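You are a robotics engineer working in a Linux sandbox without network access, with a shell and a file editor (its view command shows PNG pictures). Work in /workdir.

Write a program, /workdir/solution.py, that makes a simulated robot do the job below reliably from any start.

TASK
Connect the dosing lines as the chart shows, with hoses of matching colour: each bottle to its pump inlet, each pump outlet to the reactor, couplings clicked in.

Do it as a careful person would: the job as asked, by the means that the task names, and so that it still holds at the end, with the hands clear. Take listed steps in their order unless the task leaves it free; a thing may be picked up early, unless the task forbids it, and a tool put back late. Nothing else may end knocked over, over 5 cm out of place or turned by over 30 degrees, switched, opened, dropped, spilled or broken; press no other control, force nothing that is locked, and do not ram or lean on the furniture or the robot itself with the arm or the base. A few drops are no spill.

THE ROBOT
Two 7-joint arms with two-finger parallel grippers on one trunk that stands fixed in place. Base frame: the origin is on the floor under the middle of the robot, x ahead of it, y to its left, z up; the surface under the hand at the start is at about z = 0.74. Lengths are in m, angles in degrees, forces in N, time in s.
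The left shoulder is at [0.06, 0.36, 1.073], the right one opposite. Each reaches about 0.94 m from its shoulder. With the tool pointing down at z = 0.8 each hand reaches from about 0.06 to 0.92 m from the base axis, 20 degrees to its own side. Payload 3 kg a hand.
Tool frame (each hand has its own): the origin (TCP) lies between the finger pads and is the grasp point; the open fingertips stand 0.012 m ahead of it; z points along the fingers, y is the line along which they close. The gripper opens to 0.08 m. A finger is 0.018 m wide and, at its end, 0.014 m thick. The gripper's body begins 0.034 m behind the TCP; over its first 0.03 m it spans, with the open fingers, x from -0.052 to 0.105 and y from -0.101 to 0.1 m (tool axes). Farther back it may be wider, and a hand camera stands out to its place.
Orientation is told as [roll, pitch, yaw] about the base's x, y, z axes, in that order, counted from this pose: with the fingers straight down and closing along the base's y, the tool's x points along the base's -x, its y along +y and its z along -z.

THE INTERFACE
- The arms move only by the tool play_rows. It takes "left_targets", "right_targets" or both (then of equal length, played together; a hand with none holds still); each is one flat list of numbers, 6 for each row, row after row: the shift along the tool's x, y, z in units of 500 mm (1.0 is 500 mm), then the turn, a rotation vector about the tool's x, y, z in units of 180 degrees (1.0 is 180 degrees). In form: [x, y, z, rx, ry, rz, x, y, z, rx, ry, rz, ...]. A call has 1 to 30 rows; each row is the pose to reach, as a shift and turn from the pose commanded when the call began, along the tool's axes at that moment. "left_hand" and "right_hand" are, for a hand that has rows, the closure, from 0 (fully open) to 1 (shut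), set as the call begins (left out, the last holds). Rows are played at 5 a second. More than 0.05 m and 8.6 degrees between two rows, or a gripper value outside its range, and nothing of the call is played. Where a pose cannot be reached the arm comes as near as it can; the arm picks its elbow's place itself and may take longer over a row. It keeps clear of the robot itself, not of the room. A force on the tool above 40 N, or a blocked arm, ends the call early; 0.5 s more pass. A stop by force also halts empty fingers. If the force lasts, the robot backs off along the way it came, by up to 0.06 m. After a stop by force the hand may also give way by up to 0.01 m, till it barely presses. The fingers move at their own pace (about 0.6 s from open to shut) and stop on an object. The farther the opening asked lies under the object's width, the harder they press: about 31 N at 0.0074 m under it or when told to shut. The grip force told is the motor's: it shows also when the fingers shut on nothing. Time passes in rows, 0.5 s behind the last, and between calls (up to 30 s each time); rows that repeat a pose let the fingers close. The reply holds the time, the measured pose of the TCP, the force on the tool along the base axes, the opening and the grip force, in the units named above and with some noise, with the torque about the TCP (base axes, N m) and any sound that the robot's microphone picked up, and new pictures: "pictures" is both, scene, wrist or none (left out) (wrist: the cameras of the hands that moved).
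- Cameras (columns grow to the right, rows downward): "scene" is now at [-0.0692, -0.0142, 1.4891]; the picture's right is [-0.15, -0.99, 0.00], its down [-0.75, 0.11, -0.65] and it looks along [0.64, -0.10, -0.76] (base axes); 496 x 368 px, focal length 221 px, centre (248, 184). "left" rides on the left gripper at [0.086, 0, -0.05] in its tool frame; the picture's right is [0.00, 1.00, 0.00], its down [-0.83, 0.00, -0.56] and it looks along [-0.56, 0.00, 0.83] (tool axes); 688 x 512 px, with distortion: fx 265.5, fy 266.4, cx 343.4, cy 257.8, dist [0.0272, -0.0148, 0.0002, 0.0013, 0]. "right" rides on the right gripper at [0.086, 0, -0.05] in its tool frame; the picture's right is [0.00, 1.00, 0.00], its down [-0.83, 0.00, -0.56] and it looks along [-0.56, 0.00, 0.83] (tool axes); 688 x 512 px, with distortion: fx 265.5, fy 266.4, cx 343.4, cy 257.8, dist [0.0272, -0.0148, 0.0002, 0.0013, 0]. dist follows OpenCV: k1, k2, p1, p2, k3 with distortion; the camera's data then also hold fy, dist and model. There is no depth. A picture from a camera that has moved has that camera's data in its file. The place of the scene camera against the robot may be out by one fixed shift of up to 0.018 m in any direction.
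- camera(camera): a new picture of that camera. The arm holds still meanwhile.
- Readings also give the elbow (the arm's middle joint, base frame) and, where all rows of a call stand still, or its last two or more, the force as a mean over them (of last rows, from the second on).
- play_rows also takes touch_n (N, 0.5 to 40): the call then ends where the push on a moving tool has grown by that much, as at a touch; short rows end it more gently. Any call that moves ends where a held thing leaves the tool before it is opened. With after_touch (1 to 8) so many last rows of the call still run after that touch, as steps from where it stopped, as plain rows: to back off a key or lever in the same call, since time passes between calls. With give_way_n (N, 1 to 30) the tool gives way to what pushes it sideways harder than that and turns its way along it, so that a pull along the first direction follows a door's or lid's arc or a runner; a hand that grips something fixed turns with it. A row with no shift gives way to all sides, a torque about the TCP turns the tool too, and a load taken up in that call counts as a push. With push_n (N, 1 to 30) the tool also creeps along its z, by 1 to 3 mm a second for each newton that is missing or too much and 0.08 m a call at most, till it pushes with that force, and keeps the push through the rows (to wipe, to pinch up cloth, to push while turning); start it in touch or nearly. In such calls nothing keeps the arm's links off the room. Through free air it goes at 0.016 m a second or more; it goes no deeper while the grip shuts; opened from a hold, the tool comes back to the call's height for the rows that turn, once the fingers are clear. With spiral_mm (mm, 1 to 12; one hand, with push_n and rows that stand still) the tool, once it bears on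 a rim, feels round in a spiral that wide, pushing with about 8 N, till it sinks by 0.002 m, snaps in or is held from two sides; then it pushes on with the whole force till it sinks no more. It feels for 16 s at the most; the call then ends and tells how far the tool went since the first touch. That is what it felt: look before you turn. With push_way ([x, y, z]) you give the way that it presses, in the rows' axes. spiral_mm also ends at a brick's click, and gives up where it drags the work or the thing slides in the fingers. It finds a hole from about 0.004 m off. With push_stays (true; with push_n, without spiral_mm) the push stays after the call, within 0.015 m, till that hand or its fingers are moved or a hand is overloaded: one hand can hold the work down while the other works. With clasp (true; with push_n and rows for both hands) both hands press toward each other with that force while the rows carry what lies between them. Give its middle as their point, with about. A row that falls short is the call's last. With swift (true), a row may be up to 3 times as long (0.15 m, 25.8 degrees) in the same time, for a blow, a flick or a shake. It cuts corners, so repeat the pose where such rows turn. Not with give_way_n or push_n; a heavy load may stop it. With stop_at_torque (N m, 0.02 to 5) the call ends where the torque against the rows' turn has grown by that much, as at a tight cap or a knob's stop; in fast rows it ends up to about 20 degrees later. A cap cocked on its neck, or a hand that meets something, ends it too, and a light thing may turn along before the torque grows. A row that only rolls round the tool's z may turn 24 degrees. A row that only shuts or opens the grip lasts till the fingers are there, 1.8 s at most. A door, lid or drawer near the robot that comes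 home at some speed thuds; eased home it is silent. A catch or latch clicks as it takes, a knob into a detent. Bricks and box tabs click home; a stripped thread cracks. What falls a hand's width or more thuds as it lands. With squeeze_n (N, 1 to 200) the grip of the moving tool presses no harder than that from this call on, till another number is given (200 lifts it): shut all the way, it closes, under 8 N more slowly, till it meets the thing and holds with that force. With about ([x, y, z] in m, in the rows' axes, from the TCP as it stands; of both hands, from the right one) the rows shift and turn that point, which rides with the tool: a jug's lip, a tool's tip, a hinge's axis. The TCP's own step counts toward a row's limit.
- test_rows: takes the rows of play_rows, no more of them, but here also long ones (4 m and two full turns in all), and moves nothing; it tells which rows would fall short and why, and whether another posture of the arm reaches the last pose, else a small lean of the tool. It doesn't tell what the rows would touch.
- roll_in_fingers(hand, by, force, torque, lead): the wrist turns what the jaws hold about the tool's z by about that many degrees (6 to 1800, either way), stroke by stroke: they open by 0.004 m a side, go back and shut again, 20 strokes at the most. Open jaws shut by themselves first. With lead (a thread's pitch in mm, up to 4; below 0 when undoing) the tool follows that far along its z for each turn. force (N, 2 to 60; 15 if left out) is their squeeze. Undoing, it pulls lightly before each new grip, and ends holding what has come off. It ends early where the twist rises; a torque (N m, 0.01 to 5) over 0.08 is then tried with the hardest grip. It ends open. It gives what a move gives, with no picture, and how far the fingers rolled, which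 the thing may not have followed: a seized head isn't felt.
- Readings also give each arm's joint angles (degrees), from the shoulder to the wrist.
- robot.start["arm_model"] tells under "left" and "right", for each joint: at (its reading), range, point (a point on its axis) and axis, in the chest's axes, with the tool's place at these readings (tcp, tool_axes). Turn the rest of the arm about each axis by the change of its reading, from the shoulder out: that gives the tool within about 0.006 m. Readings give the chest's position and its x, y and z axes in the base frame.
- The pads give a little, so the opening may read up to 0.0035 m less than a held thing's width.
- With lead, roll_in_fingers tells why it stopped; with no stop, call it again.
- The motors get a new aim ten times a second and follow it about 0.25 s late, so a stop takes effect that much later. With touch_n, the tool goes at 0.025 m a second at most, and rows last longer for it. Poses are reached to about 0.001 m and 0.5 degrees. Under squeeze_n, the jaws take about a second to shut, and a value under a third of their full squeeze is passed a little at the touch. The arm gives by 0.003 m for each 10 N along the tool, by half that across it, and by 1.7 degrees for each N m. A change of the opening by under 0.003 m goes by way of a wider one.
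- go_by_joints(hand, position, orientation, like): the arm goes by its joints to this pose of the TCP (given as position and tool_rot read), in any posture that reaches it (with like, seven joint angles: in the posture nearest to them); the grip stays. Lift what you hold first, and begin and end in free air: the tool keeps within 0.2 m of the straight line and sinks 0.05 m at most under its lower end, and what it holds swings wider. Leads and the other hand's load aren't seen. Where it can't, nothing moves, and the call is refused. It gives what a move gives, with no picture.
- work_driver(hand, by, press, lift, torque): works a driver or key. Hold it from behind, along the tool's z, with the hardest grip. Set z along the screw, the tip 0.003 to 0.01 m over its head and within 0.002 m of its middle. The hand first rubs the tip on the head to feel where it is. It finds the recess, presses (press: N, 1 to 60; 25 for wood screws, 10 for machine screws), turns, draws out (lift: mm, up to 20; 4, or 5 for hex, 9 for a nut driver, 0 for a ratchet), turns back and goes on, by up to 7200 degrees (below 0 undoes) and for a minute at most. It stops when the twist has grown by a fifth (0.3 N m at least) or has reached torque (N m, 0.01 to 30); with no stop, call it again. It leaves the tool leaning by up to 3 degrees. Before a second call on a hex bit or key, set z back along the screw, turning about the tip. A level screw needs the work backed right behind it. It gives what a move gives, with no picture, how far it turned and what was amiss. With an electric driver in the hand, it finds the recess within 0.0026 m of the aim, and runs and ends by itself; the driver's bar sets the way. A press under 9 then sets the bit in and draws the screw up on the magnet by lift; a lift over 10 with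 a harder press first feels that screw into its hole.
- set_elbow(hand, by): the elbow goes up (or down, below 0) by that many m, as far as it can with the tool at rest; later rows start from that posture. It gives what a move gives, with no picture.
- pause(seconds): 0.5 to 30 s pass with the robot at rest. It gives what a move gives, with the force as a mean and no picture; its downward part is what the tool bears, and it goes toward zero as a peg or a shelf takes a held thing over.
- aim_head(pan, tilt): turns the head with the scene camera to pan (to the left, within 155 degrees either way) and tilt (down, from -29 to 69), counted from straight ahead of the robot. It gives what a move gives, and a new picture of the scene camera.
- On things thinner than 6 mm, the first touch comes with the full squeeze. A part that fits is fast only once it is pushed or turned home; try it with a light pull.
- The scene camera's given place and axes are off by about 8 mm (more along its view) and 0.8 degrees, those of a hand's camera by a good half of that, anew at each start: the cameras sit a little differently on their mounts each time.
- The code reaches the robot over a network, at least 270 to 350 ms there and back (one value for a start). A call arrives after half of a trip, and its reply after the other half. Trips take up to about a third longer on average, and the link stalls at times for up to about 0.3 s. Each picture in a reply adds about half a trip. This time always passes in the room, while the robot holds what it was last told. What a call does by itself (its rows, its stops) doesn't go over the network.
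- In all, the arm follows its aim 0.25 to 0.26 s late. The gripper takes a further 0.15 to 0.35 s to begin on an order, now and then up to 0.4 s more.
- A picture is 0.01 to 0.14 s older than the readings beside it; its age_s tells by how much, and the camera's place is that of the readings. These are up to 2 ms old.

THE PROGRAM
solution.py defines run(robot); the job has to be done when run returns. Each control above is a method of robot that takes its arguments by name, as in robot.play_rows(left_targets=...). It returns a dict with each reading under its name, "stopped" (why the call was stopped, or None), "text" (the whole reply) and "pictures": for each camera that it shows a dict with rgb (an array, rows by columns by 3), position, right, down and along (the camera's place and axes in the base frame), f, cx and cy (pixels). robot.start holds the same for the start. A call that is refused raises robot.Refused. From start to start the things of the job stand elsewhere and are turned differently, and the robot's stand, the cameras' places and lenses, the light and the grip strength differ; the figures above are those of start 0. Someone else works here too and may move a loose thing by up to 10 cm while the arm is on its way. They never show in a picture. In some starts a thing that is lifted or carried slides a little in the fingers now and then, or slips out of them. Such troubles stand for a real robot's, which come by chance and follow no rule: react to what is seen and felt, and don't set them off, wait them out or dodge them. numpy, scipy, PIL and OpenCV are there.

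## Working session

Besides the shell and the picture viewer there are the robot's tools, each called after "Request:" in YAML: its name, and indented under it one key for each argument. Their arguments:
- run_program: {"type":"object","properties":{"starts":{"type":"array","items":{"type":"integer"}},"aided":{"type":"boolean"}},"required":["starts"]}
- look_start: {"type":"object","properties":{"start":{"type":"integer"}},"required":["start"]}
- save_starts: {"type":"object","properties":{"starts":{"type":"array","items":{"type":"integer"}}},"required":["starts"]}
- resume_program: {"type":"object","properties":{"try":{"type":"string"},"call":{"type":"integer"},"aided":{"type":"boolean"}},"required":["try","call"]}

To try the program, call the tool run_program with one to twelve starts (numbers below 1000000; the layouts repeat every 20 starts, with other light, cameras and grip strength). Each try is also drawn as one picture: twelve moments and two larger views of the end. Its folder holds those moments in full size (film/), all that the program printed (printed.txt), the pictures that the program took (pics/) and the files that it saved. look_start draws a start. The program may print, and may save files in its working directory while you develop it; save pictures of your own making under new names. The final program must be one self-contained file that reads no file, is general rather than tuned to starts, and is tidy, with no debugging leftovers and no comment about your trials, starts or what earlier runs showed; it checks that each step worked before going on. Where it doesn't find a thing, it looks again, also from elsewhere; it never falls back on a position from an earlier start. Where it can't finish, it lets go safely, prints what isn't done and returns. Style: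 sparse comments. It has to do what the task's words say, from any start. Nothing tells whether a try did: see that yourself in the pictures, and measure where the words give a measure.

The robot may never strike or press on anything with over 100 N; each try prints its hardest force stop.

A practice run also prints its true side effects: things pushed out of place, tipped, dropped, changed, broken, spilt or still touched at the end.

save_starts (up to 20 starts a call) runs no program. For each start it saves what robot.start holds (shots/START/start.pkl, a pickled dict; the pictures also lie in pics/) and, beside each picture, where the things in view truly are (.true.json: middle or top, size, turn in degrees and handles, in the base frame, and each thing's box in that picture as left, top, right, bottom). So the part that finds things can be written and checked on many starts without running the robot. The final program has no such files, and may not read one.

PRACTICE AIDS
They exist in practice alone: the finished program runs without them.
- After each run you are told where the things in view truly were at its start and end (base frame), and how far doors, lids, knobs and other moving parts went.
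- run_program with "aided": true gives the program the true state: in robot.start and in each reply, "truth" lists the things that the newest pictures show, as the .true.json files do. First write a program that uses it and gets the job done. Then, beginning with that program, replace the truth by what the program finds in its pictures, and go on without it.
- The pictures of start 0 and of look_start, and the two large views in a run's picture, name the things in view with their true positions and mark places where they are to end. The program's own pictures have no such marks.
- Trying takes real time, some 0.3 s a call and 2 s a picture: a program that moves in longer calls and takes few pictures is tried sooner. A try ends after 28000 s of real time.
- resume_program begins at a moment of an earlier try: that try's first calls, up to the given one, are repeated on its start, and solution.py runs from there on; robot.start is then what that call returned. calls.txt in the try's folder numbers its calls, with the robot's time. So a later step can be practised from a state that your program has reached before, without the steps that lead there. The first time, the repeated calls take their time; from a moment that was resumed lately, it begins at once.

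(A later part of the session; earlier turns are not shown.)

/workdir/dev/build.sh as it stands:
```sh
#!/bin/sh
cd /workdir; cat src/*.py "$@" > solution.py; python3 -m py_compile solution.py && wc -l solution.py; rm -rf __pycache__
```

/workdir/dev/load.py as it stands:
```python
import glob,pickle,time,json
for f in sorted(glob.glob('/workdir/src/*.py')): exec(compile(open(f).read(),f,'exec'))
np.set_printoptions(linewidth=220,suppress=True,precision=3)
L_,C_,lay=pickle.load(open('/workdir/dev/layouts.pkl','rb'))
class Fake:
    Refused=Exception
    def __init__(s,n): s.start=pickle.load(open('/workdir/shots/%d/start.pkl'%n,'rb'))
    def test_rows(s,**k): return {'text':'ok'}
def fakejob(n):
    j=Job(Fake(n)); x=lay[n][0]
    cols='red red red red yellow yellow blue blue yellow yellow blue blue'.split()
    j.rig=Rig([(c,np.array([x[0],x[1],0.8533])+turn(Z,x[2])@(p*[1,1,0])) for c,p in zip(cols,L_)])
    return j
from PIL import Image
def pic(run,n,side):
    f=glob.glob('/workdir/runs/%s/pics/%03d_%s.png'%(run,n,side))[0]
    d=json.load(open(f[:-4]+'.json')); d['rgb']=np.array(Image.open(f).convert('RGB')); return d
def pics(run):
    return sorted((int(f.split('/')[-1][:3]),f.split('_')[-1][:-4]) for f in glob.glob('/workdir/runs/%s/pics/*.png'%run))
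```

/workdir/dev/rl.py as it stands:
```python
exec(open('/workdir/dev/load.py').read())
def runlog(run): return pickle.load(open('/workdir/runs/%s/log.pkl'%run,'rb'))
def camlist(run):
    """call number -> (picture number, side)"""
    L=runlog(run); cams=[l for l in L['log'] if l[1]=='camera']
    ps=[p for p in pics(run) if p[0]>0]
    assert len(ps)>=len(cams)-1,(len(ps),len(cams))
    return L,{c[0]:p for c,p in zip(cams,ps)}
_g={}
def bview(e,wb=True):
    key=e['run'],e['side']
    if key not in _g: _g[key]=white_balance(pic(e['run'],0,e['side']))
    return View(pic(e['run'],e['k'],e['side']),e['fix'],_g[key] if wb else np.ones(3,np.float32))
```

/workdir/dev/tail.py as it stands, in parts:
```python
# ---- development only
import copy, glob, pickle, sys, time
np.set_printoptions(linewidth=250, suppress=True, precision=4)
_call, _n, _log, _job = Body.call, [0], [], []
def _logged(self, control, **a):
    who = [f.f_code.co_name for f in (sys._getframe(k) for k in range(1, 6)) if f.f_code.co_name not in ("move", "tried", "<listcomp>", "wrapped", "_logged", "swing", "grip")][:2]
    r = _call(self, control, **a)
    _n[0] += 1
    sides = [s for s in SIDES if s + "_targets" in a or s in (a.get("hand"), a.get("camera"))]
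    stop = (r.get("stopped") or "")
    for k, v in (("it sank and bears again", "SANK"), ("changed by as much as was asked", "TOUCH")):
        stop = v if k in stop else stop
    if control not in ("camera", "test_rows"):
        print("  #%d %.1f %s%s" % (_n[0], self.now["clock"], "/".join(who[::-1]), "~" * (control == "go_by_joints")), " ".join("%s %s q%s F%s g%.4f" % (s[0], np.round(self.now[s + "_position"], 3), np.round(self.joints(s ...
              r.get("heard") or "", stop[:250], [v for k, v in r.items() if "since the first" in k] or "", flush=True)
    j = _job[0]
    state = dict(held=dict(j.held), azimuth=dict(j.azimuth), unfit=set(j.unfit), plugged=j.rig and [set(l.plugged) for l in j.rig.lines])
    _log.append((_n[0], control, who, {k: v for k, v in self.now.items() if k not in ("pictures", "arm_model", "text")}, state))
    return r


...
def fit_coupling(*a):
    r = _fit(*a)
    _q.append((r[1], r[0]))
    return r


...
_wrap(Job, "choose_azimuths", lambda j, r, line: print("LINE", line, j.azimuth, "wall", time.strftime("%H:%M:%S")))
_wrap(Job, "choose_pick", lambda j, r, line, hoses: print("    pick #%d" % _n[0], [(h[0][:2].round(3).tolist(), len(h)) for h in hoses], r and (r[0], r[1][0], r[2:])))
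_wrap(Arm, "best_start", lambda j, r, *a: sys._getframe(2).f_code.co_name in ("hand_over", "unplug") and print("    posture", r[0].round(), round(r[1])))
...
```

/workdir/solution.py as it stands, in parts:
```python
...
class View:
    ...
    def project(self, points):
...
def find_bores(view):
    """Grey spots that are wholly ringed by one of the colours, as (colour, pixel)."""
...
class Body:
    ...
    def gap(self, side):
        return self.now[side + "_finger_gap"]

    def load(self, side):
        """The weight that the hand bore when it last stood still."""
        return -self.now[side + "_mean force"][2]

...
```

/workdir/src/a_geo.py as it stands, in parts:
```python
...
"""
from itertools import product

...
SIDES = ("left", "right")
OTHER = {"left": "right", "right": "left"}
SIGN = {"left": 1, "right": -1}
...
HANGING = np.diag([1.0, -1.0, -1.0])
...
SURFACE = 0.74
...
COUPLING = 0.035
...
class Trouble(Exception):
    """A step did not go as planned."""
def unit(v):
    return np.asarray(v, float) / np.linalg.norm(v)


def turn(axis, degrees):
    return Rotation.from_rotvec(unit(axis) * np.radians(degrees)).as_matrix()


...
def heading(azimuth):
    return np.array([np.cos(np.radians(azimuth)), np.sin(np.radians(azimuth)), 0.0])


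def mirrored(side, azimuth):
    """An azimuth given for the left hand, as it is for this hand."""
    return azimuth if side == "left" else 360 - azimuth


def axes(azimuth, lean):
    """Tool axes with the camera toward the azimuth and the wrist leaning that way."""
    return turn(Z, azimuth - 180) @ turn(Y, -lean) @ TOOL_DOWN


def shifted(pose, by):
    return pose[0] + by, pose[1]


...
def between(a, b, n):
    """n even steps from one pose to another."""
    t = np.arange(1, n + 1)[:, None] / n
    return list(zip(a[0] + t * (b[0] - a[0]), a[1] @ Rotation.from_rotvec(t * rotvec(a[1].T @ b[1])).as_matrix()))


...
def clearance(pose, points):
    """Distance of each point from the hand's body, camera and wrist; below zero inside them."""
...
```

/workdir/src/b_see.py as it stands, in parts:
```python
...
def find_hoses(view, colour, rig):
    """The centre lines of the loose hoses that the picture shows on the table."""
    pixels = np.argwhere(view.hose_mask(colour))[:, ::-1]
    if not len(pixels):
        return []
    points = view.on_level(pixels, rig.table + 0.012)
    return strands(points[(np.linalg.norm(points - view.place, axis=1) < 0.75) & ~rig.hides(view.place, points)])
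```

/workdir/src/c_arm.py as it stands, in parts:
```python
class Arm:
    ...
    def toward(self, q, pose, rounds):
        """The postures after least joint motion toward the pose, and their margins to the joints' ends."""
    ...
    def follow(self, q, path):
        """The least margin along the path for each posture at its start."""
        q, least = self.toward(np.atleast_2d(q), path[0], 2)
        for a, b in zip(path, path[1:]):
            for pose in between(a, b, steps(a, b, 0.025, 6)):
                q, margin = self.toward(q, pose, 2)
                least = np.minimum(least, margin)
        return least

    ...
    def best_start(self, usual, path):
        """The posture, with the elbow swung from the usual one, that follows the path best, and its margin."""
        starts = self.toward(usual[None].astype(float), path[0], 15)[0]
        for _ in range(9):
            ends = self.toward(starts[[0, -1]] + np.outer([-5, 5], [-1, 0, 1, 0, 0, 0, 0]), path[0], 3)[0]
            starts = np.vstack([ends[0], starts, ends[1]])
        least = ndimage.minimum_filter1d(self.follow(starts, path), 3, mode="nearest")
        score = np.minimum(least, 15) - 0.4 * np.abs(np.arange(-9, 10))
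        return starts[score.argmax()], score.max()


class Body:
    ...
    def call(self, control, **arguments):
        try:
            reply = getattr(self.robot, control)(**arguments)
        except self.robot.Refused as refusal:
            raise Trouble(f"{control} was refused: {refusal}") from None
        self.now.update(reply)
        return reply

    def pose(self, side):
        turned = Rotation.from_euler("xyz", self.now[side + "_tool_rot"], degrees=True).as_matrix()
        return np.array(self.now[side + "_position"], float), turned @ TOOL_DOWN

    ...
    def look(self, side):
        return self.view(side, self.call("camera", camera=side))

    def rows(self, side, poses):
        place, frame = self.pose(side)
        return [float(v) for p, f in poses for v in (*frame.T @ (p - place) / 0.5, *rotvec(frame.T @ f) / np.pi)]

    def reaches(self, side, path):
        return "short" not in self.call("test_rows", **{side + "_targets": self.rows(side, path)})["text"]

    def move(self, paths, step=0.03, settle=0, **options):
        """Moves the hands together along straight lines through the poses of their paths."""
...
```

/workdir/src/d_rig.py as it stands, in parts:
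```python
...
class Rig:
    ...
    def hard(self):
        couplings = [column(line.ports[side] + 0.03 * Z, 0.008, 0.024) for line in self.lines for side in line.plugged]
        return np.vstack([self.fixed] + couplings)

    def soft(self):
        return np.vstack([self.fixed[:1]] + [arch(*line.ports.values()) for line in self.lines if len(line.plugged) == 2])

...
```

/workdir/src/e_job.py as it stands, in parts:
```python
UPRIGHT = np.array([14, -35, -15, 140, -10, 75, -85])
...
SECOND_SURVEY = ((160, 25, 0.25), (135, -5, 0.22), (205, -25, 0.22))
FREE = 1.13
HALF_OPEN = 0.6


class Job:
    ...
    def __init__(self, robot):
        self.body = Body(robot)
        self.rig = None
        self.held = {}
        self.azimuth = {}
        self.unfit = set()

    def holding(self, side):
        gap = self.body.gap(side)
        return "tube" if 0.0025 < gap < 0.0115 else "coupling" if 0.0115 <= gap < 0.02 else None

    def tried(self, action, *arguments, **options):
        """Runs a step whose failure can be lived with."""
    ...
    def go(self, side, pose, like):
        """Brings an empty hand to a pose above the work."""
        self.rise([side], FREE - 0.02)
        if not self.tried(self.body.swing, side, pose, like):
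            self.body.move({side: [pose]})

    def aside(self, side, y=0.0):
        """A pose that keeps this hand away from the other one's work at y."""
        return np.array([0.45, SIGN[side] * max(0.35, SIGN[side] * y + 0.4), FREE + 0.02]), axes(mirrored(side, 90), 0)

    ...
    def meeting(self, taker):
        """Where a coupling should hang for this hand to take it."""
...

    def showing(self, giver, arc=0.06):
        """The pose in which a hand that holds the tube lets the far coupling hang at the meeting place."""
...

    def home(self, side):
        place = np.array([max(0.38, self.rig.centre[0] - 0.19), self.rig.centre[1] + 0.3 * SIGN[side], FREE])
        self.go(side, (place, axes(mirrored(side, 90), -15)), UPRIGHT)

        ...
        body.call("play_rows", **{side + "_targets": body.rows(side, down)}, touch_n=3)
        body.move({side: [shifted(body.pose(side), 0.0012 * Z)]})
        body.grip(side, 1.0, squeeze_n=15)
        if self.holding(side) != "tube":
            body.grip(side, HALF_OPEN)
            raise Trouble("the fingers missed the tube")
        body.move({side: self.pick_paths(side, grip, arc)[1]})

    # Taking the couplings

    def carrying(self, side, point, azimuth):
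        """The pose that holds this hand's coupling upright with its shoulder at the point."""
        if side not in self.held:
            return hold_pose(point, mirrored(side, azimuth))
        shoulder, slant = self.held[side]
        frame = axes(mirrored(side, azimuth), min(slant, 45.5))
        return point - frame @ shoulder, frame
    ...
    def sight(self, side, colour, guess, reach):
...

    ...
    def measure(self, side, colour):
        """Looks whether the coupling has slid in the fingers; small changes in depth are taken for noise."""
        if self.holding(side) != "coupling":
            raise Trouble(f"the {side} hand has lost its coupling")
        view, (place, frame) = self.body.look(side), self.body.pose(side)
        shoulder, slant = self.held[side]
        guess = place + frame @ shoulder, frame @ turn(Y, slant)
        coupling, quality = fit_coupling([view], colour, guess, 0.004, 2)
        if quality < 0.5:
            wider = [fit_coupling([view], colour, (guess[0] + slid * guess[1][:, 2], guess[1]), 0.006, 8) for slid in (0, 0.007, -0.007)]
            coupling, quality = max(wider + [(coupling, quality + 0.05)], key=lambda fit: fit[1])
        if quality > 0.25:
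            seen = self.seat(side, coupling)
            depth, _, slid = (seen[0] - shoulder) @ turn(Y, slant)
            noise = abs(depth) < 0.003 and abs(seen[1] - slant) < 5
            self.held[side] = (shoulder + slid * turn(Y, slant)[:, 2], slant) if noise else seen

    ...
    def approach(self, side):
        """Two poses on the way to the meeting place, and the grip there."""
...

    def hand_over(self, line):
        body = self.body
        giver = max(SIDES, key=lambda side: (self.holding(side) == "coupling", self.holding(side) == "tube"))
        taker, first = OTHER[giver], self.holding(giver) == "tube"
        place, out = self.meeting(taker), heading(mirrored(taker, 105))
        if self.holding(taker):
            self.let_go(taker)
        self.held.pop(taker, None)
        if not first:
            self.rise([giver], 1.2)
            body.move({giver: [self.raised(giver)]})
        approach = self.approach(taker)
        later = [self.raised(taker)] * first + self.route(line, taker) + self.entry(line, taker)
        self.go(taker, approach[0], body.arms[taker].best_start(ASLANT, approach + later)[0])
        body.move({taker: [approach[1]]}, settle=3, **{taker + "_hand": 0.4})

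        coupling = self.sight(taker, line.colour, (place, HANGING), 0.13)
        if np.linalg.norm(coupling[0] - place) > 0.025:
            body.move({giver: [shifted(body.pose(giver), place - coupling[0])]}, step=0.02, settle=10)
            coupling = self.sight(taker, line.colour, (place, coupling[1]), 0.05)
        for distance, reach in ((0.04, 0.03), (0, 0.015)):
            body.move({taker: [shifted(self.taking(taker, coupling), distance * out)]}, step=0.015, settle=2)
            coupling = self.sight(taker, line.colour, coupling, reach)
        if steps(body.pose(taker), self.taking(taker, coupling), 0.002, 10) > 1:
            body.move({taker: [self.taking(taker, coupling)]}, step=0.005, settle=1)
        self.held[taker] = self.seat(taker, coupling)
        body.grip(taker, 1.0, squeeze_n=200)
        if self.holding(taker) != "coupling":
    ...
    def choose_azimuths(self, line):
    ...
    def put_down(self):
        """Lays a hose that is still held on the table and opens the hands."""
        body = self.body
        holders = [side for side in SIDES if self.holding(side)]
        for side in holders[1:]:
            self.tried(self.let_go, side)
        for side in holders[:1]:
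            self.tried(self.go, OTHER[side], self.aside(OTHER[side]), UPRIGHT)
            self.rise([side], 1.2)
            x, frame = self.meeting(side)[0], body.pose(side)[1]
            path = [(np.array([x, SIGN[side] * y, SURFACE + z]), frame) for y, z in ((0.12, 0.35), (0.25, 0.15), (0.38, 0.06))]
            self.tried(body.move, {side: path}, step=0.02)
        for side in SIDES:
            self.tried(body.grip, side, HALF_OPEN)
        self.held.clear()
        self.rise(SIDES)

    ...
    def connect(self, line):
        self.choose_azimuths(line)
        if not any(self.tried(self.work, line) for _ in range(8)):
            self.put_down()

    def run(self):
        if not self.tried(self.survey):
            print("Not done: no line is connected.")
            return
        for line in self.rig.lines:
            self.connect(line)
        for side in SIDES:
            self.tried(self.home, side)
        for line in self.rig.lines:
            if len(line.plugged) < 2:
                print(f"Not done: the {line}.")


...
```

```bash
cd /workdir; python3 - <<'EOF'
p='/workdir/dev/tail.py'; s=open(p).read()
s=s.replace('import copy, glob, pickle, sys, time\n','''import builtins, copy, glob, pickle, sys, time
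_out = open("dev.txt", "w", buffering=1)


def dev(*a, **k):
    builtins.print(*a, file=_out)


def print(*a, **k):
    dev("!!", *a)
    builtins.print(*(str(x)[:90] for x in a))


''')
head,rest=s.split('np.set_printoptions',1)
rest=rest.replace('print(','dev(')
s=head+'np.set_printoptions'+rest
s=s.replace('''    j = _job[0]
''','''    if control == "test_rows" and "short" in r["text"]:
        dev("  #%d test" % _n[0], sides, r["text"][:300].replace("\\n", " "))
    j = _job[0]
''')
open(p,'w').write(s)
EOF
cat > dev/x2.py <<'EOF'


def fresh_run(job):
    body = job.body
    side = "left"
    job.go("right", job.aside("right", -0.3), UPRIGHT)
    for az in (90, 270):
        start = np.array([0.4, -0.2, 1.13]), axes(az, 0)
        q = UPRIGHT[None].astype(float)
        for p in between((np.array([.45, .35, 1.15]), axes(90, 0)), (start[0], axes(90, 0)), 8):
            q = body.arms[side].toward(q, p, 3)[0]
        q = q[0] + np.array([0, 0, 0, 0, 0, 0, 1]) * (0 if az == 90 else -180)
        dev(q)
        job.go(side, start, q)
        for lean in ((0, 15) if az == 90 else (0, -15)):
            for x in (0.28, 0.31, 0.34):
                for y in (-0.25, -0.3, -0.34):
                    g = np.array([x, y, 0.76]), axes(az, lean)
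                    path = [shifted(g, 0.3 * Z + 0.6 * (0.41 - x) * X), shifted(g, -0.12 * g[1][:, 2]), g, shifted(g, 0.1 * Z), shifted(g, 0.31 * Z + 0.5 * (0.41 - x) * X - 0.05 * heading(az))]
                    dev(az, lean, x, y, body.reaches(side, path))
        g = np.array([0.29 if az == 90 else 0.34, -0.3, 0.80]), axes(az, 0)
        job.tried(body.move, {side: [shifted(g, 0.26 * Z + 0.05 * X), shifted(g, 0.08 * Z), g]})
        job.tried(body.move, {side: [shifted(g, 0.08 * Z), shifted(g, 0.3 * Z + 0.05 * X)]})
EOF
sh dev/build.sh dev/tail.py dev/x2.py
```

```text
1139 solution.py
```

Request:
run_program:
  starts: [7]
  aided: true

```text
start 7: the program ran to its end; ended at 42 s after 44 calls; force stops 0; side effects: none; picture: runs/020_start7/film.png
truly, at the start (base frame, m): red hose middle [0.297, 0.059, 0.75]; red coupling middle [0.302, 0.239, 0.754], turned 133.0 degrees; red coupling middle [0.292, -0.121, 0.754], turned 131.0 degrees; yellow hose middle [0.344, 0.058, 0.75]; yellow coupling middle [0.349, 0.238, 0.754], turned 133.0 degrees; yellow coupling middle [0.339, -0.122, 0.754], turned 131.0 degrees; blue hose middle [0.391, 0.057, 0.75]; blue coupling middle [0.396, 0.237, 0.754], turned 133.0 degrees; blue coupling middle [0.386, -0.123, 0.754], turned 131.0 degrees; yellow hose middle [0.289, -0.398, 0.75]; yellow coupling middle [0.282, -0.218, 0.754], turned 137.0 degrees; yellow coupling middle [0.296, -0.578, 0.754], turned 135.0 degrees; blue hose middle [0.336, -0.396, 0.75]; blue coupling middle [0.329, -0.217, 0.754], turned 137.0 degrees; blue coupling middle [0.343, -0.576, 0.754], turned 135.0 degrees; red hose middle [0.383, -0.395, 0.75]
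truly, at the end (base frame, m): red hose middle [0.297, 0.059, 0.75]; red coupling middle [0.302, 0.239, 0.754], turned 133.0 degrees; red coupling middle [0.292, -0.121, 0.754], turned 131.0 degrees; yellow hose middle [0.344, 0.058, 0.75]; yellow coupling middle [0.349, 0.238, 0.754], turned 133.0 degrees; yellow coupling middle [0.339, -0.122, 0.754], turned 131.0 degrees; blue hose middle [0.391, 0.057, 0.75]; blue coupling middle [0.396, 0.237, 0.754], turned 133.0 degrees; blue coupling middle [0.386, -0.123, 0.754], turned 131.0 degrees; yellow hose middle [0.289, -0.398, 0.75]; yellow coupling middle [0.282, -0.218, 0.754], turned 137.0 degrees; yellow coupling middle [0.296, -0.578, 0.754], turned 135.0 degrees; blue hose middle [0.336, -0.396, 0.75]; blue coupling middle [0.329, -0.217, 0.754], turned 137.0 degrees; blue coupling middle [0.343, -0.576, 0.754], turned 135.0 degrees; red hose middle [0.383, -0.395, 0.75]
```

```bash
cd /workdir; cut -c1-330 runs/020_start7/dev.txt
```

```text
wall 03:09:33
  #1 3.7 fresh_run/go~ r [ 0.45 -0.7   1.15] q[  13  -13  -50  116  -10   73 -123] F[0 0 0] g0.0799   
[ 39.8432  18.8745  22.6681  86.1381  -7.3698  76.4601 -26.866 ]
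  #2 5.0 go/rise l [0.61  0.021 1.108] q[27 16  5 92 -2 72 33] F[1 0 0] g0.0800   
  #3 7.5 fresh_run/go~ l [ 0.4  -0.2   1.13] q[ 38  19  24  86  -8  76 -26] F[1 0 0] g0.0800   
90 0 0.28 -0.25 True
90 0 0.28 -0.3 True
  #6 test ['left'] left hand would fall short: row 5 (row 5: the arm is stretched; short by 0.041 m and 0.0 degrees; no clear posture reaches the last pose from here; it does with the tool turned by [-21.0, -21.0, 0.0] degrees about the base axes)
90 0 0.28 -0.34 False
90 0 0.31 -0.25 True
90 0 0.31 -0.3 True
  #9 test ['left'] left hand would fall short: row 5 (row 5: the arm is stretched; short by 0.053 m and 0.0 degrees; no clear posture reaches the last pose from here; it does with the tool turned by [-21.0, -21.0, 0.0] degrees about the base axes)
90 0 0.31 -0.34 False
90 0 0.34 -0.25 True
90 0 0.34 -0.3 True
  #12 test ['left'] left hand would fall short: row 5 (row 5: the arm is stretched; short by 0.066 m and 0.0 degrees; no clear posture reaches the last pose from here; it does with the tool turned by [-21.0, -21.0, 0.0] degrees about the base axes)
90 0 0.34 -0.34 False
90 15 0.28 -0.25 True
90 15 0.28 -0.3 True
90 15 0.28 -0.34 True
90 15 0.31 -0.25 True
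90 15 0.31 -0.3 True
90 15 0.31 -0.34 True
90 15 0.34 -0.25 True
90 15 0.34 -0.3 True
90 15 0.34 -0.34 True
  #22 18.8 run/fresh_run l [ 0.287 -0.301  0.8  ] q[ 54  49  20  89 -21  46  -7] F[1 0 0] g0.0800   
  #23 21.9 run/fresh_run l [ 0.341 -0.3    1.1  ] q[ 50  34  25  69 -14  80 -16] F[ 0 -1  0] g0.0800   
[  39.8432   18.8745   22.6681   86.1381   -7.3698   76.4601 -206.866 ]
  #24 27.5 fresh_run/go~ l [ 0.4  -0.2   1.13] q[  37   19   26   86   -9   76 -206] F[0 0 0] g0.0800   
270 0 0.28 -0.25 True
270 0 0.28 -0.3 True
270 0 0.28 -0.34 True
270 0 0.31 -0.25 True
270 0 0.31 -0.3 True
270 0 0.31 -0.34 True
270 0 0.34 -0.25 True
270 0 0.34 -0.3 True
270 0 0.34 -0.34 True
270 -15 0.28 -0.25 True
270 -15 0.28 -0.3 True
270 -15 0.28 -0.34 True
270 -15 0.31 -0.25 True
270 -15 0.31 -0.3 True
270 -15 0.31 -0.34 True
270 -15 0.34 -0.25 True
270 -15 0.34 -0.3 True
270 -15 0.34 -0.34 True
  #43 39.0 run/fresh_run l [ 0.339 -0.303  0.8  ] q[  52   52   20   83  -20   48 -192] F[0 1 1] g0.0800   
  #44 42.1 run/fresh_run l [ 0.387 -0.299  1.101] q[  49   39   24   60  -15   84 -200] F[ 1 -1  0] g0.0800   
wall 03:10:18
```

```bash
cd /workdir; python3 - <<'EOF'
p='/workdir/src/e_job.py'; s=open(p).read()
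a=s.index('    def home(self, side):'); b=s.index('    # Taking the couplings')
s=s[:a]+'''    def home(self, side, lookout=LOOKOUTS[0]):
        ahead, out, lean = lookout
        place = np.array([max(0.38, self.rig.centre[0] - 0.19) + ahead, self.rig.centre[1] + out * SIGN[side], FREE])
        self.go(side, (place, axes(mirrored(side, 90), lean)), UPRIGHT)

    def lying(self, side, colour):
        return find_hoses(self.body.look(side), colour, self.rig)

    def pick_paths(self, pick):
        """The way down to where the tube is seen again, and the way up from the grip."""
        grip, shown = pick.grip, self.showing(pick.side, pick.arc)
        inward = (shown[0] - grip[0]) * [0.5, 1, 0]
        inward[1] = np.clip(inward[1], -0.08, 0.08)
        hover = shifted(grip, max(pick.arc - 0.06, 0) * unit(grip[1][:, 0] * [1, 1, 0]) - 0.12 * grip[1][:, 2])
        clear = shifted(grip, 0.31 * Z + inward)
        turning = clear[0] + (shown[0] - clear[0]) * [0.5, 0.5, 0.8], turn(Z, pick.twist / 2) @ shown[1]
        return [shifted(grip, 0.36 * Z + 1.3 * inward), hover], [shifted(grip, 0.1 * Z), clear, turning, shown]

    def has_room(self, pick):
        down, up = self.pick_paths(pick)
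        obstacles = np.vstack([self.rig.hard(), self.rig.soft()])
        return min(clearance(pose, obstacles).min() for pose in (down[1], pick.grip, up[0])) > 0.012

    def choose_pick(self, line, hoses):
        """The easiest grip on these hoses that the arm can make, and the posture to begin it in."""
        def cost(pick):
            reach = np.linalg.norm(pick.grip[0][:2] - self.body.arms[pick.side].points[0, :2])
            failures = sum(failed.side == pick.side and np.linalg.norm(failed.grip[0] - pick.grip[0]) < 0.06 for failed in self.failed)
            return (abs(pick.twist) / 40 + abs(pick.arc - 0.06) * 40 + abs(pick.lean) / 12 + max(reach - 0.45, 0) * 8
                    + 0.3 * (pick.side != line.inner) + 4 * failures)

        picks = [pick for choice in product(SIDES, hoses, (0.06, 0.045, 0.08, 0.1, 0.03), (0, 15, -15)) for pick in tube_grips(*choice)]
        for pick in filter(self.has_room, sorted(picks, key=cost)):
            arm, (down, up) = self.body.arms[pick.side], self.pick_paths(pick)
            usual = arm.follow(arm.toward(UPRIGHT[None], up[-1], 15)[0], up[:0:-1] + down[:1])[0][0]
            posture, margin = arm.best_start(usual, down + [pick.grip] + up)
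            if margin > 4:
                return pick, posture
        return None

    def pick(self, line):
        for lookout in LOOKOUTS:
            for side in SIDES:
                self.tried(self.home, side, lookout)
            choice = self.choose_pick(line, [hose for side in SIDES for hose in self.lying(side, line.colour)])
            if choice:
                self.failed.append(choice[0])
                self.grip_tube(line, *choice)
                return
        raise Trouble("no hose found that can be gripped")

    def grip_tube(self, line, planned, posture):
        body, side = self.body, planned.side
        down, _ = self.pick_paths(planned)
        away = self.aside(OTHER[side], planned.grip[0][1])
        if SIGN[side] * (body.pose(OTHER[side])[0][1] - away[0][1]) > 0.05:
            self.go(OTHER[side], away, UPRIGHT)
        self.go(side, down[0], posture)
        body.move({side: down[1:]}, settle=2, **{side + "_hand": 0.65})

        again = [pick for hose in self.lying(side, line.colour) for pick in tube_grips(side, hose, planned.arc, planned.lean)
                 if np.linalg.norm(pick.grip[0] - planned.grip[0]) < 0.05 and abs(pick.twist - planned.twist) < 20]
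        pick = next(filter(self.has_room, again), None)
        if not pick:
            raise Trouble("the hose no longer lies where it was seen")
        body.move({side: [shifted(pick.grip, 0.03 * Z), shifted(pick.grip, 0.006 * Z)]}, step=0.015, settle=1)
        body.call("play_rows", **{side + "_targets": body.rows(side, between(body.pose(side), shifted(pick.grip, -0.01 * Z), 22))}, touch_n=3)
        body.move({side: [shifted(body.pose(side), 0.0012 * Z)]})
        body.grip(side, 1.0, squeeze_n=15)
        if self.holding(side) != "tube":
            body.grip(side, HALF_OPEN)
            raise Trouble("the fingers missed the tube")
        body.move({side: self.pick_paths(pick)[1]})

'''+s[b:]
s=s.replace('''FREE = 1.13
HALF_OPEN = 0.6
''','''LOOKOUTS = ((0, 0.3, -15), (0, 0.22, 0), (0.12, 0.42, -15))
FREE = 1.13
HALF_OPEN = 0.6

Pick = namedtuple("Pick", "side arc lean grip twist")


def tube_grips(side, hose, arc, lean):
    """The grip on a tube that far from its coupling, once for each way in which the hand can turn to it."""
    k = round((COUPLING + arc) / 0.005)
    if k + 4 >= len(hose):
        return []
    way = hose[k - 4] - hose[k + 4]
    azimuth = np.degrees(np.arctan2(way[1], way[0]))
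    grip = hose[k - 1:k + 2].mean(0) + 0.007 * Z, axes(azimuth, lean)
    twist = (azimuth - mirrored(side, 85)) % 360
    return [Pick(side, arc, lean, grip, t) for t in (twist, twist - 360) if abs(t) < 260]
''')
s=s.replace('''        self.unfit = set()

''','''        self.unfit = set()
        self.failed = []

''',1)
s=s.replace('''        self.choose_azimuths(line)
        if not''','''        self.choose_azimuths(line)
        self.failed.clear()
        if not''')
open(p,'w').write(s)
p='/workdir/src/a_geo.py'; s=open(p).read()
s=s.replace('from itertools import product','from collections import namedtuple\nfrom itertools import product')
open(p,'w').write(s)
p='/workdir/src/c_arm.py'; s=open(p).read()
s=s.replace('''        """The least margin along the path for each posture at its start."""''','''        """For each posture at the path's start, the posture at its end and the least margin on the way."""''').replace('''                least = np.minimum(least, margin)
        return least''','''                least = np.minimum(least, margin)
        return q, least''').replace('self.follow(starts, path), 3','self.follow(starts, path)[1], 3')
open(p,'w').write(s)
p='/workdir/dev/tail.py'; s=open(p).read()
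s=s.replace("r and (r[0], r[1][0], r[2:])","r and (r[0].side, r[0].grip[0], r[0].arc, r[0].lean, round(r[0].twist), r[1].round())")
open(p,'w').write(s)
EOF
cat > dev/t34.py <<'EOF'
exec(open('/workdir/dev/rl.py').read())
import sys
def hose_lines(t,shift=np.zeros(3)):
    a,b=np.array(t['corners'][0]),np.array(t['corners'][2]); a[2]=b[2]=0.7505
    d=unit(b-a); h=a+shift-d*0.037+np.arange(78)[:,None]*0.005*d
    return [h,h[::-1]]
t0=time.time()
for n in range(20):
    j=fakejob(n); row=[]
    for i,line in enumerate(j.rig.lines[::2]):
        for l in j.rig.lines: l.plugged=set()
        for l in j.rig.lines[:2*i+1]: l.plugged=set(SIDES)
        for t in lay[n][1]:
            if t['name'].startswith(line.colour):
                r=j.choose_pick(j.rig.lines[2*i+1],hose_lines(t))
                row.append('%s%s:'%(line.colour[0],'L' if t['centre'][1]>j.rig.centre[1] else 'R')+('%s %.3f %3d %4d'%(r[0].side[0],r[0].arc,r[0].lean,r[0].twist) if r else '   NONE         '))
    print('%2d'%n,*row,sep=' | ')
print(time.time()-t0)
EOF
python3 dev/t34.py
```

```text
 0 | bL:l 0.060   0    2 | bR:r 0.060   0   -6 | yL:l 0.060   0    2 | yR:r 0.060   0   -6 | rL:l 0.060   0    2 | rR:r 0.060   0   -6
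 1 | bL:l 0.060  15    5 | bR:l 0.060   0    5 | yL:r 0.100 -15   -4 | yR:l 0.060   0    5 | rL:r 0.060   0   -4 | rR:r 0.060   0   -4
 2 | bL:l 0.060   0    2 | bR:l 0.060   0    4 | yL:r 0.030   0   -7 | yR:l 0.060   0    4 | rL:r 0.060   0   -7 | rR:r 0.060   0   -5
 3 | bL:l 0.060   0    4 | bR:l 0.060   0    8 | yL:r 0.060   0  174 | yR:l 0.060   0    8 | rL:r 0.060   0   -5 | rR:r 0.060   0   -1
 4 | bL:l 0.060   0    3 | bR:l 0.080   0    5 | yL:r 0.060   0  173 | yR:l 0.060   0    5 | rL:r 0.060   0   -6 | rR:r 0.060   0   -5
 5 | bL:l 0.060   0    2 | bR:l 0.060   0    5 | yL:r 0.060   0  172 | yR:l 0.060   0    5 | rL:r 0.060   0   -7 | rR:r 0.060   0   -4
 6 | bL:l 0.060   0    5 | bR:l 0.060   0    2 | yL:l 0.080 -15    5 | yR:l 0.060   0    2 | rL:r 0.060   0   -5 | rR:r 0.060   0   -7
 7 | bL:l 0.060   0    3 | bR:r 0.030   0   -2 | yL:l 0.060   0    3 | yR:l 0.060   0    7 | rL:r 0.060   0   -6 | rR:r 0.060   0   -2
 8 | bL:l 0.060   0    4 | bR:r 0.045   0   -5 | yL:l 0.060   0    4 | yR:l 0.060   0    4 | rL:r 0.060   0   -5 | rR:r 0.060   0   -5
 9 | bL:l 0.060 -15    6 | bR:l 0.060   0    5 | yL:r 0.060   0  176 | yR:l 0.060   0    5 | rL:r 0.060   0   -3 | rR:r 0.060   0   -5
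10 | bL:l 0.060   0    7 | bR:l 0.060   0    5 | yL:l 0.060   0    7 | yR:l 0.060   0    5 | rL:r 0.060   0   -2 | rR:r 0.060   0   -5
11 | bL:l 0.060   0    5 | bR:l 0.060   0    4 | yL:r 0.060   0  175 | yR:l 0.060   0    4 | rL:r 0.060   0   -4 | rR:r 0.060 -15   -5
12 | bL:l 0.060   0    5 | bR:l 0.060   0    6 | yL:r 0.060   0  175 | yR:l 0.060   0    6 | rL:r 0.060   0   -4 | rR:r 0.060   0   -3
13 | bL:l 0.060   0    3 | bR:l 0.060   0    6 | yL:r 0.060   0  173 | yR:l 0.060   0    6 | rL:r 0.060   0   -6 | rR:r 0.060   0   -3
14 | bL:l 0.060   0    7 | bR:r 0.060  15   -3 | yL:l 0.060 -15    7 | yR:l 0.060   0    6 | rL:r 0.060   0   -2 | rR:r 0.060   0   -3
15 | bL:l 0.060   0    3 | bR:r 0.060   0   -5 | yL:l 0.060   0    3 | yR:l 0.060   0    5 | rL:r 0.060   0   -6 | rR:r 0.060   0   -5
16 | bL:l 0.060   0    2 | bR:r 0.060   0   -5 | yL:l 0.060   0    2 | yR:l 0.060   0    4 | rL:r 0.060   0   -7 | rR:r 0.060   0   -5
17 | bL:l 0.060   0    4 | bR:r 0.060   0   -6 | yL:l 0.060   0    4 | yR:r 0.060   0   -6 | rL:l 0.060   0    4 | rR:r 0.060   0   -6
18 | bL:l 0.060   0    6 | bR:r 0.060   0   -5 | yL:l 0.060   0    6 | yR:l 0.060   0    5 | rL:r 0.060   0   -3 | rR:r 0.060   0   -5
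19 | bL:l 0.060 -15    5 | bR:l 0.060   0    4 | yL:r 0.060   0  175 | yR:l 0.060   0    4 | rL:r 0.060   0   -4 | rR:r 0.060   0   -5
24.516998529434204
```

```bash
cd /workdir; python3 - <<'EOF'
p='/workdir/src/e_job.py'; s=open(p).read()
def rep(a,b):
    global s
    assert s.count(a)==1,(s.count(a),a)
    s=s.replace(a,b)
rep('''        gap = self.body.gap(side)
        return "tube"''','''        gap = self.body.gap(side) if self.body.now[side + "_grasp_force"] > 3 else 0
        return "tube"''')
rep('''        coupling, quality = fit_coupling([view], colour, guess, 0.004, 2)
        if quality < 0.5:
            wider = [fit_coupling([view], colour, (guess[0] + slid * guess[1][:, 2], guess[1]), 0.006, 8) for slid in (0, 0.007, -0.007)]
            coupling, quality = max(wider + [(coupling, quality + 0.05)], key=lambda fit: fit[1])
''','''
        def fit(slid, shift, tilt):
            found, agreement = fit_coupling([view], colour, (guess[0] + slid * guess[1][:, 2], guess[1]), shift, tilt)
            between_pads = np.linalg.norm(np.cross(found[0] - place, found[1][:, 2])) < 0.018
            return found, agreement * between_pads

        coupling, quality = fit(0, 0.004, 2)
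        if quality < 0.45:
            wider = [fit(slid, 0.006, 8) for slid in (0, 0.007, -0.007)]
            coupling, quality = max(wider + [(coupling, quality + 0.05)], key=lambda f: f[1])
''')
rep('''        place, out = self.meeting(taker), heading(mirrored(taker, 105))
        if self.holding(taker):''','''        place, out = self.meeting(taker), heading(mirrored(taker, 105))
        if not self.holding(giver):
            raise Trouble("the hose has slipped out of the fingers")
        if self.holding(taker):''')
rep('''        body.move({taker: [approach[1]]}, settle=3, **{taker + "_hand": 0.4})

        coupling = self.sight(taker, line.colour, (place, HANGING), 0.13)
        if np.linalg.norm(coupling[0] - place) > 0.025:
            body.move({giver: [shifted(body.pose(giver), place - coupling[0])]}, step=0.02, settle=10)
''','''
        coupling = self.search(taker, line.colour)
        if np.linalg.norm(coupling[0] - place) > 0.025:
            body.move({giver: [shifted(body.pose(giver), place - coupling[0])], taker: [approach[1]]}, step=0.02, settle=10)
''')
rep('''    def hand_over(self, line):
''','''    def search(self, side, colour):
        """The coupling that hangs near the meeting place; a hose that shows none is put down."""
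        far, near, _ = self.approach(side)
        for pose in (near, far, shifted(far, 0.08 * Z)):
            self.body.move({side: [pose]}, settle=3, **{side + "_hand": 0.4})
            with suppress(Trouble):
                return self.sight(side, colour, (self.meeting(side), HANGING), 0.13)
        self.put_down()
        raise Trouble("no coupling hangs where it should")

    def hand_over(self, line):
''')
rep('''            path = [(np.array([x, SIGN[side] * y, SURFACE + z]), frame) for y, z in ((0.12, 0.35), (0.25, 0.15), (0.38, 0.06))]
''','''            path = [(np.array([x, self.rig.centre[1] + SIGN[side] * y, self.rig.table + z]), frame)
                    for y, z in ((0.1, 0.35), (0.27, 0.17), (0.38, 0.06))]
''')
rep('''        for side in SIDES:
            self.tried(self.home, side)
        for line in self.rig.lines:
            if len''','''        self.tried(self.inspect)
        for line in self.rig.lines:
            if len''')
rep('''    def run(self):
''','''    def inspect(self):
        """Takes the hands clear and looks whether a port that should be plugged shows its bore."""
        for side in SIDES:
            self.tried(self.home, side)
        for view in map(self.body.look, SIDES):
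            for (colour, pixel), line, side in product(find_bores(view), self.rig.lines, SIDES):
                if colour == line.colour and np.linalg.norm(view.project(line.ports[side])[0] - pixel) < 3:
                    line.plugged.discard(side)

    def run(self):
''')
open(p,'w').write(s)
p='/workdir/src/a_geo.py'; s=open(p).read()
s=s.replace('from itertools import product','from contextlib import suppress\nfrom itertools import product')
open(p,'w').write(s)
EOF
python3 - <<'EOF'
import pickle
L=pickle.load(open('/workdir/runs/019_start0/log.pkl','rb'))
import collections
print(sorted({(round(l[3][s+'_finger_gap'],3),round(l[3][s+'_grasp_force'])) for l in L['log'] for s in('left','right')}))
EOF
sh dev/build.sh dev/tail.py; python3 -m pyflakes solution.py 2>&1 | head
```

```text
[(0.005, 13), (0.005, 14), (0.005, 15), (0.005, 16), (0.005, 17), (0.014, 31), (0.015, 30), (0.015, 31), (0.015, 32), (0.016, 31), (0.027, 0), (0.028, 0), (0.032, 0), (0.033, 0), (0.047, 0), (0.048, 0), (0.049, 0), (0.08, 0)]
1161 solution.py
python3.13: No module named pyflakes
```

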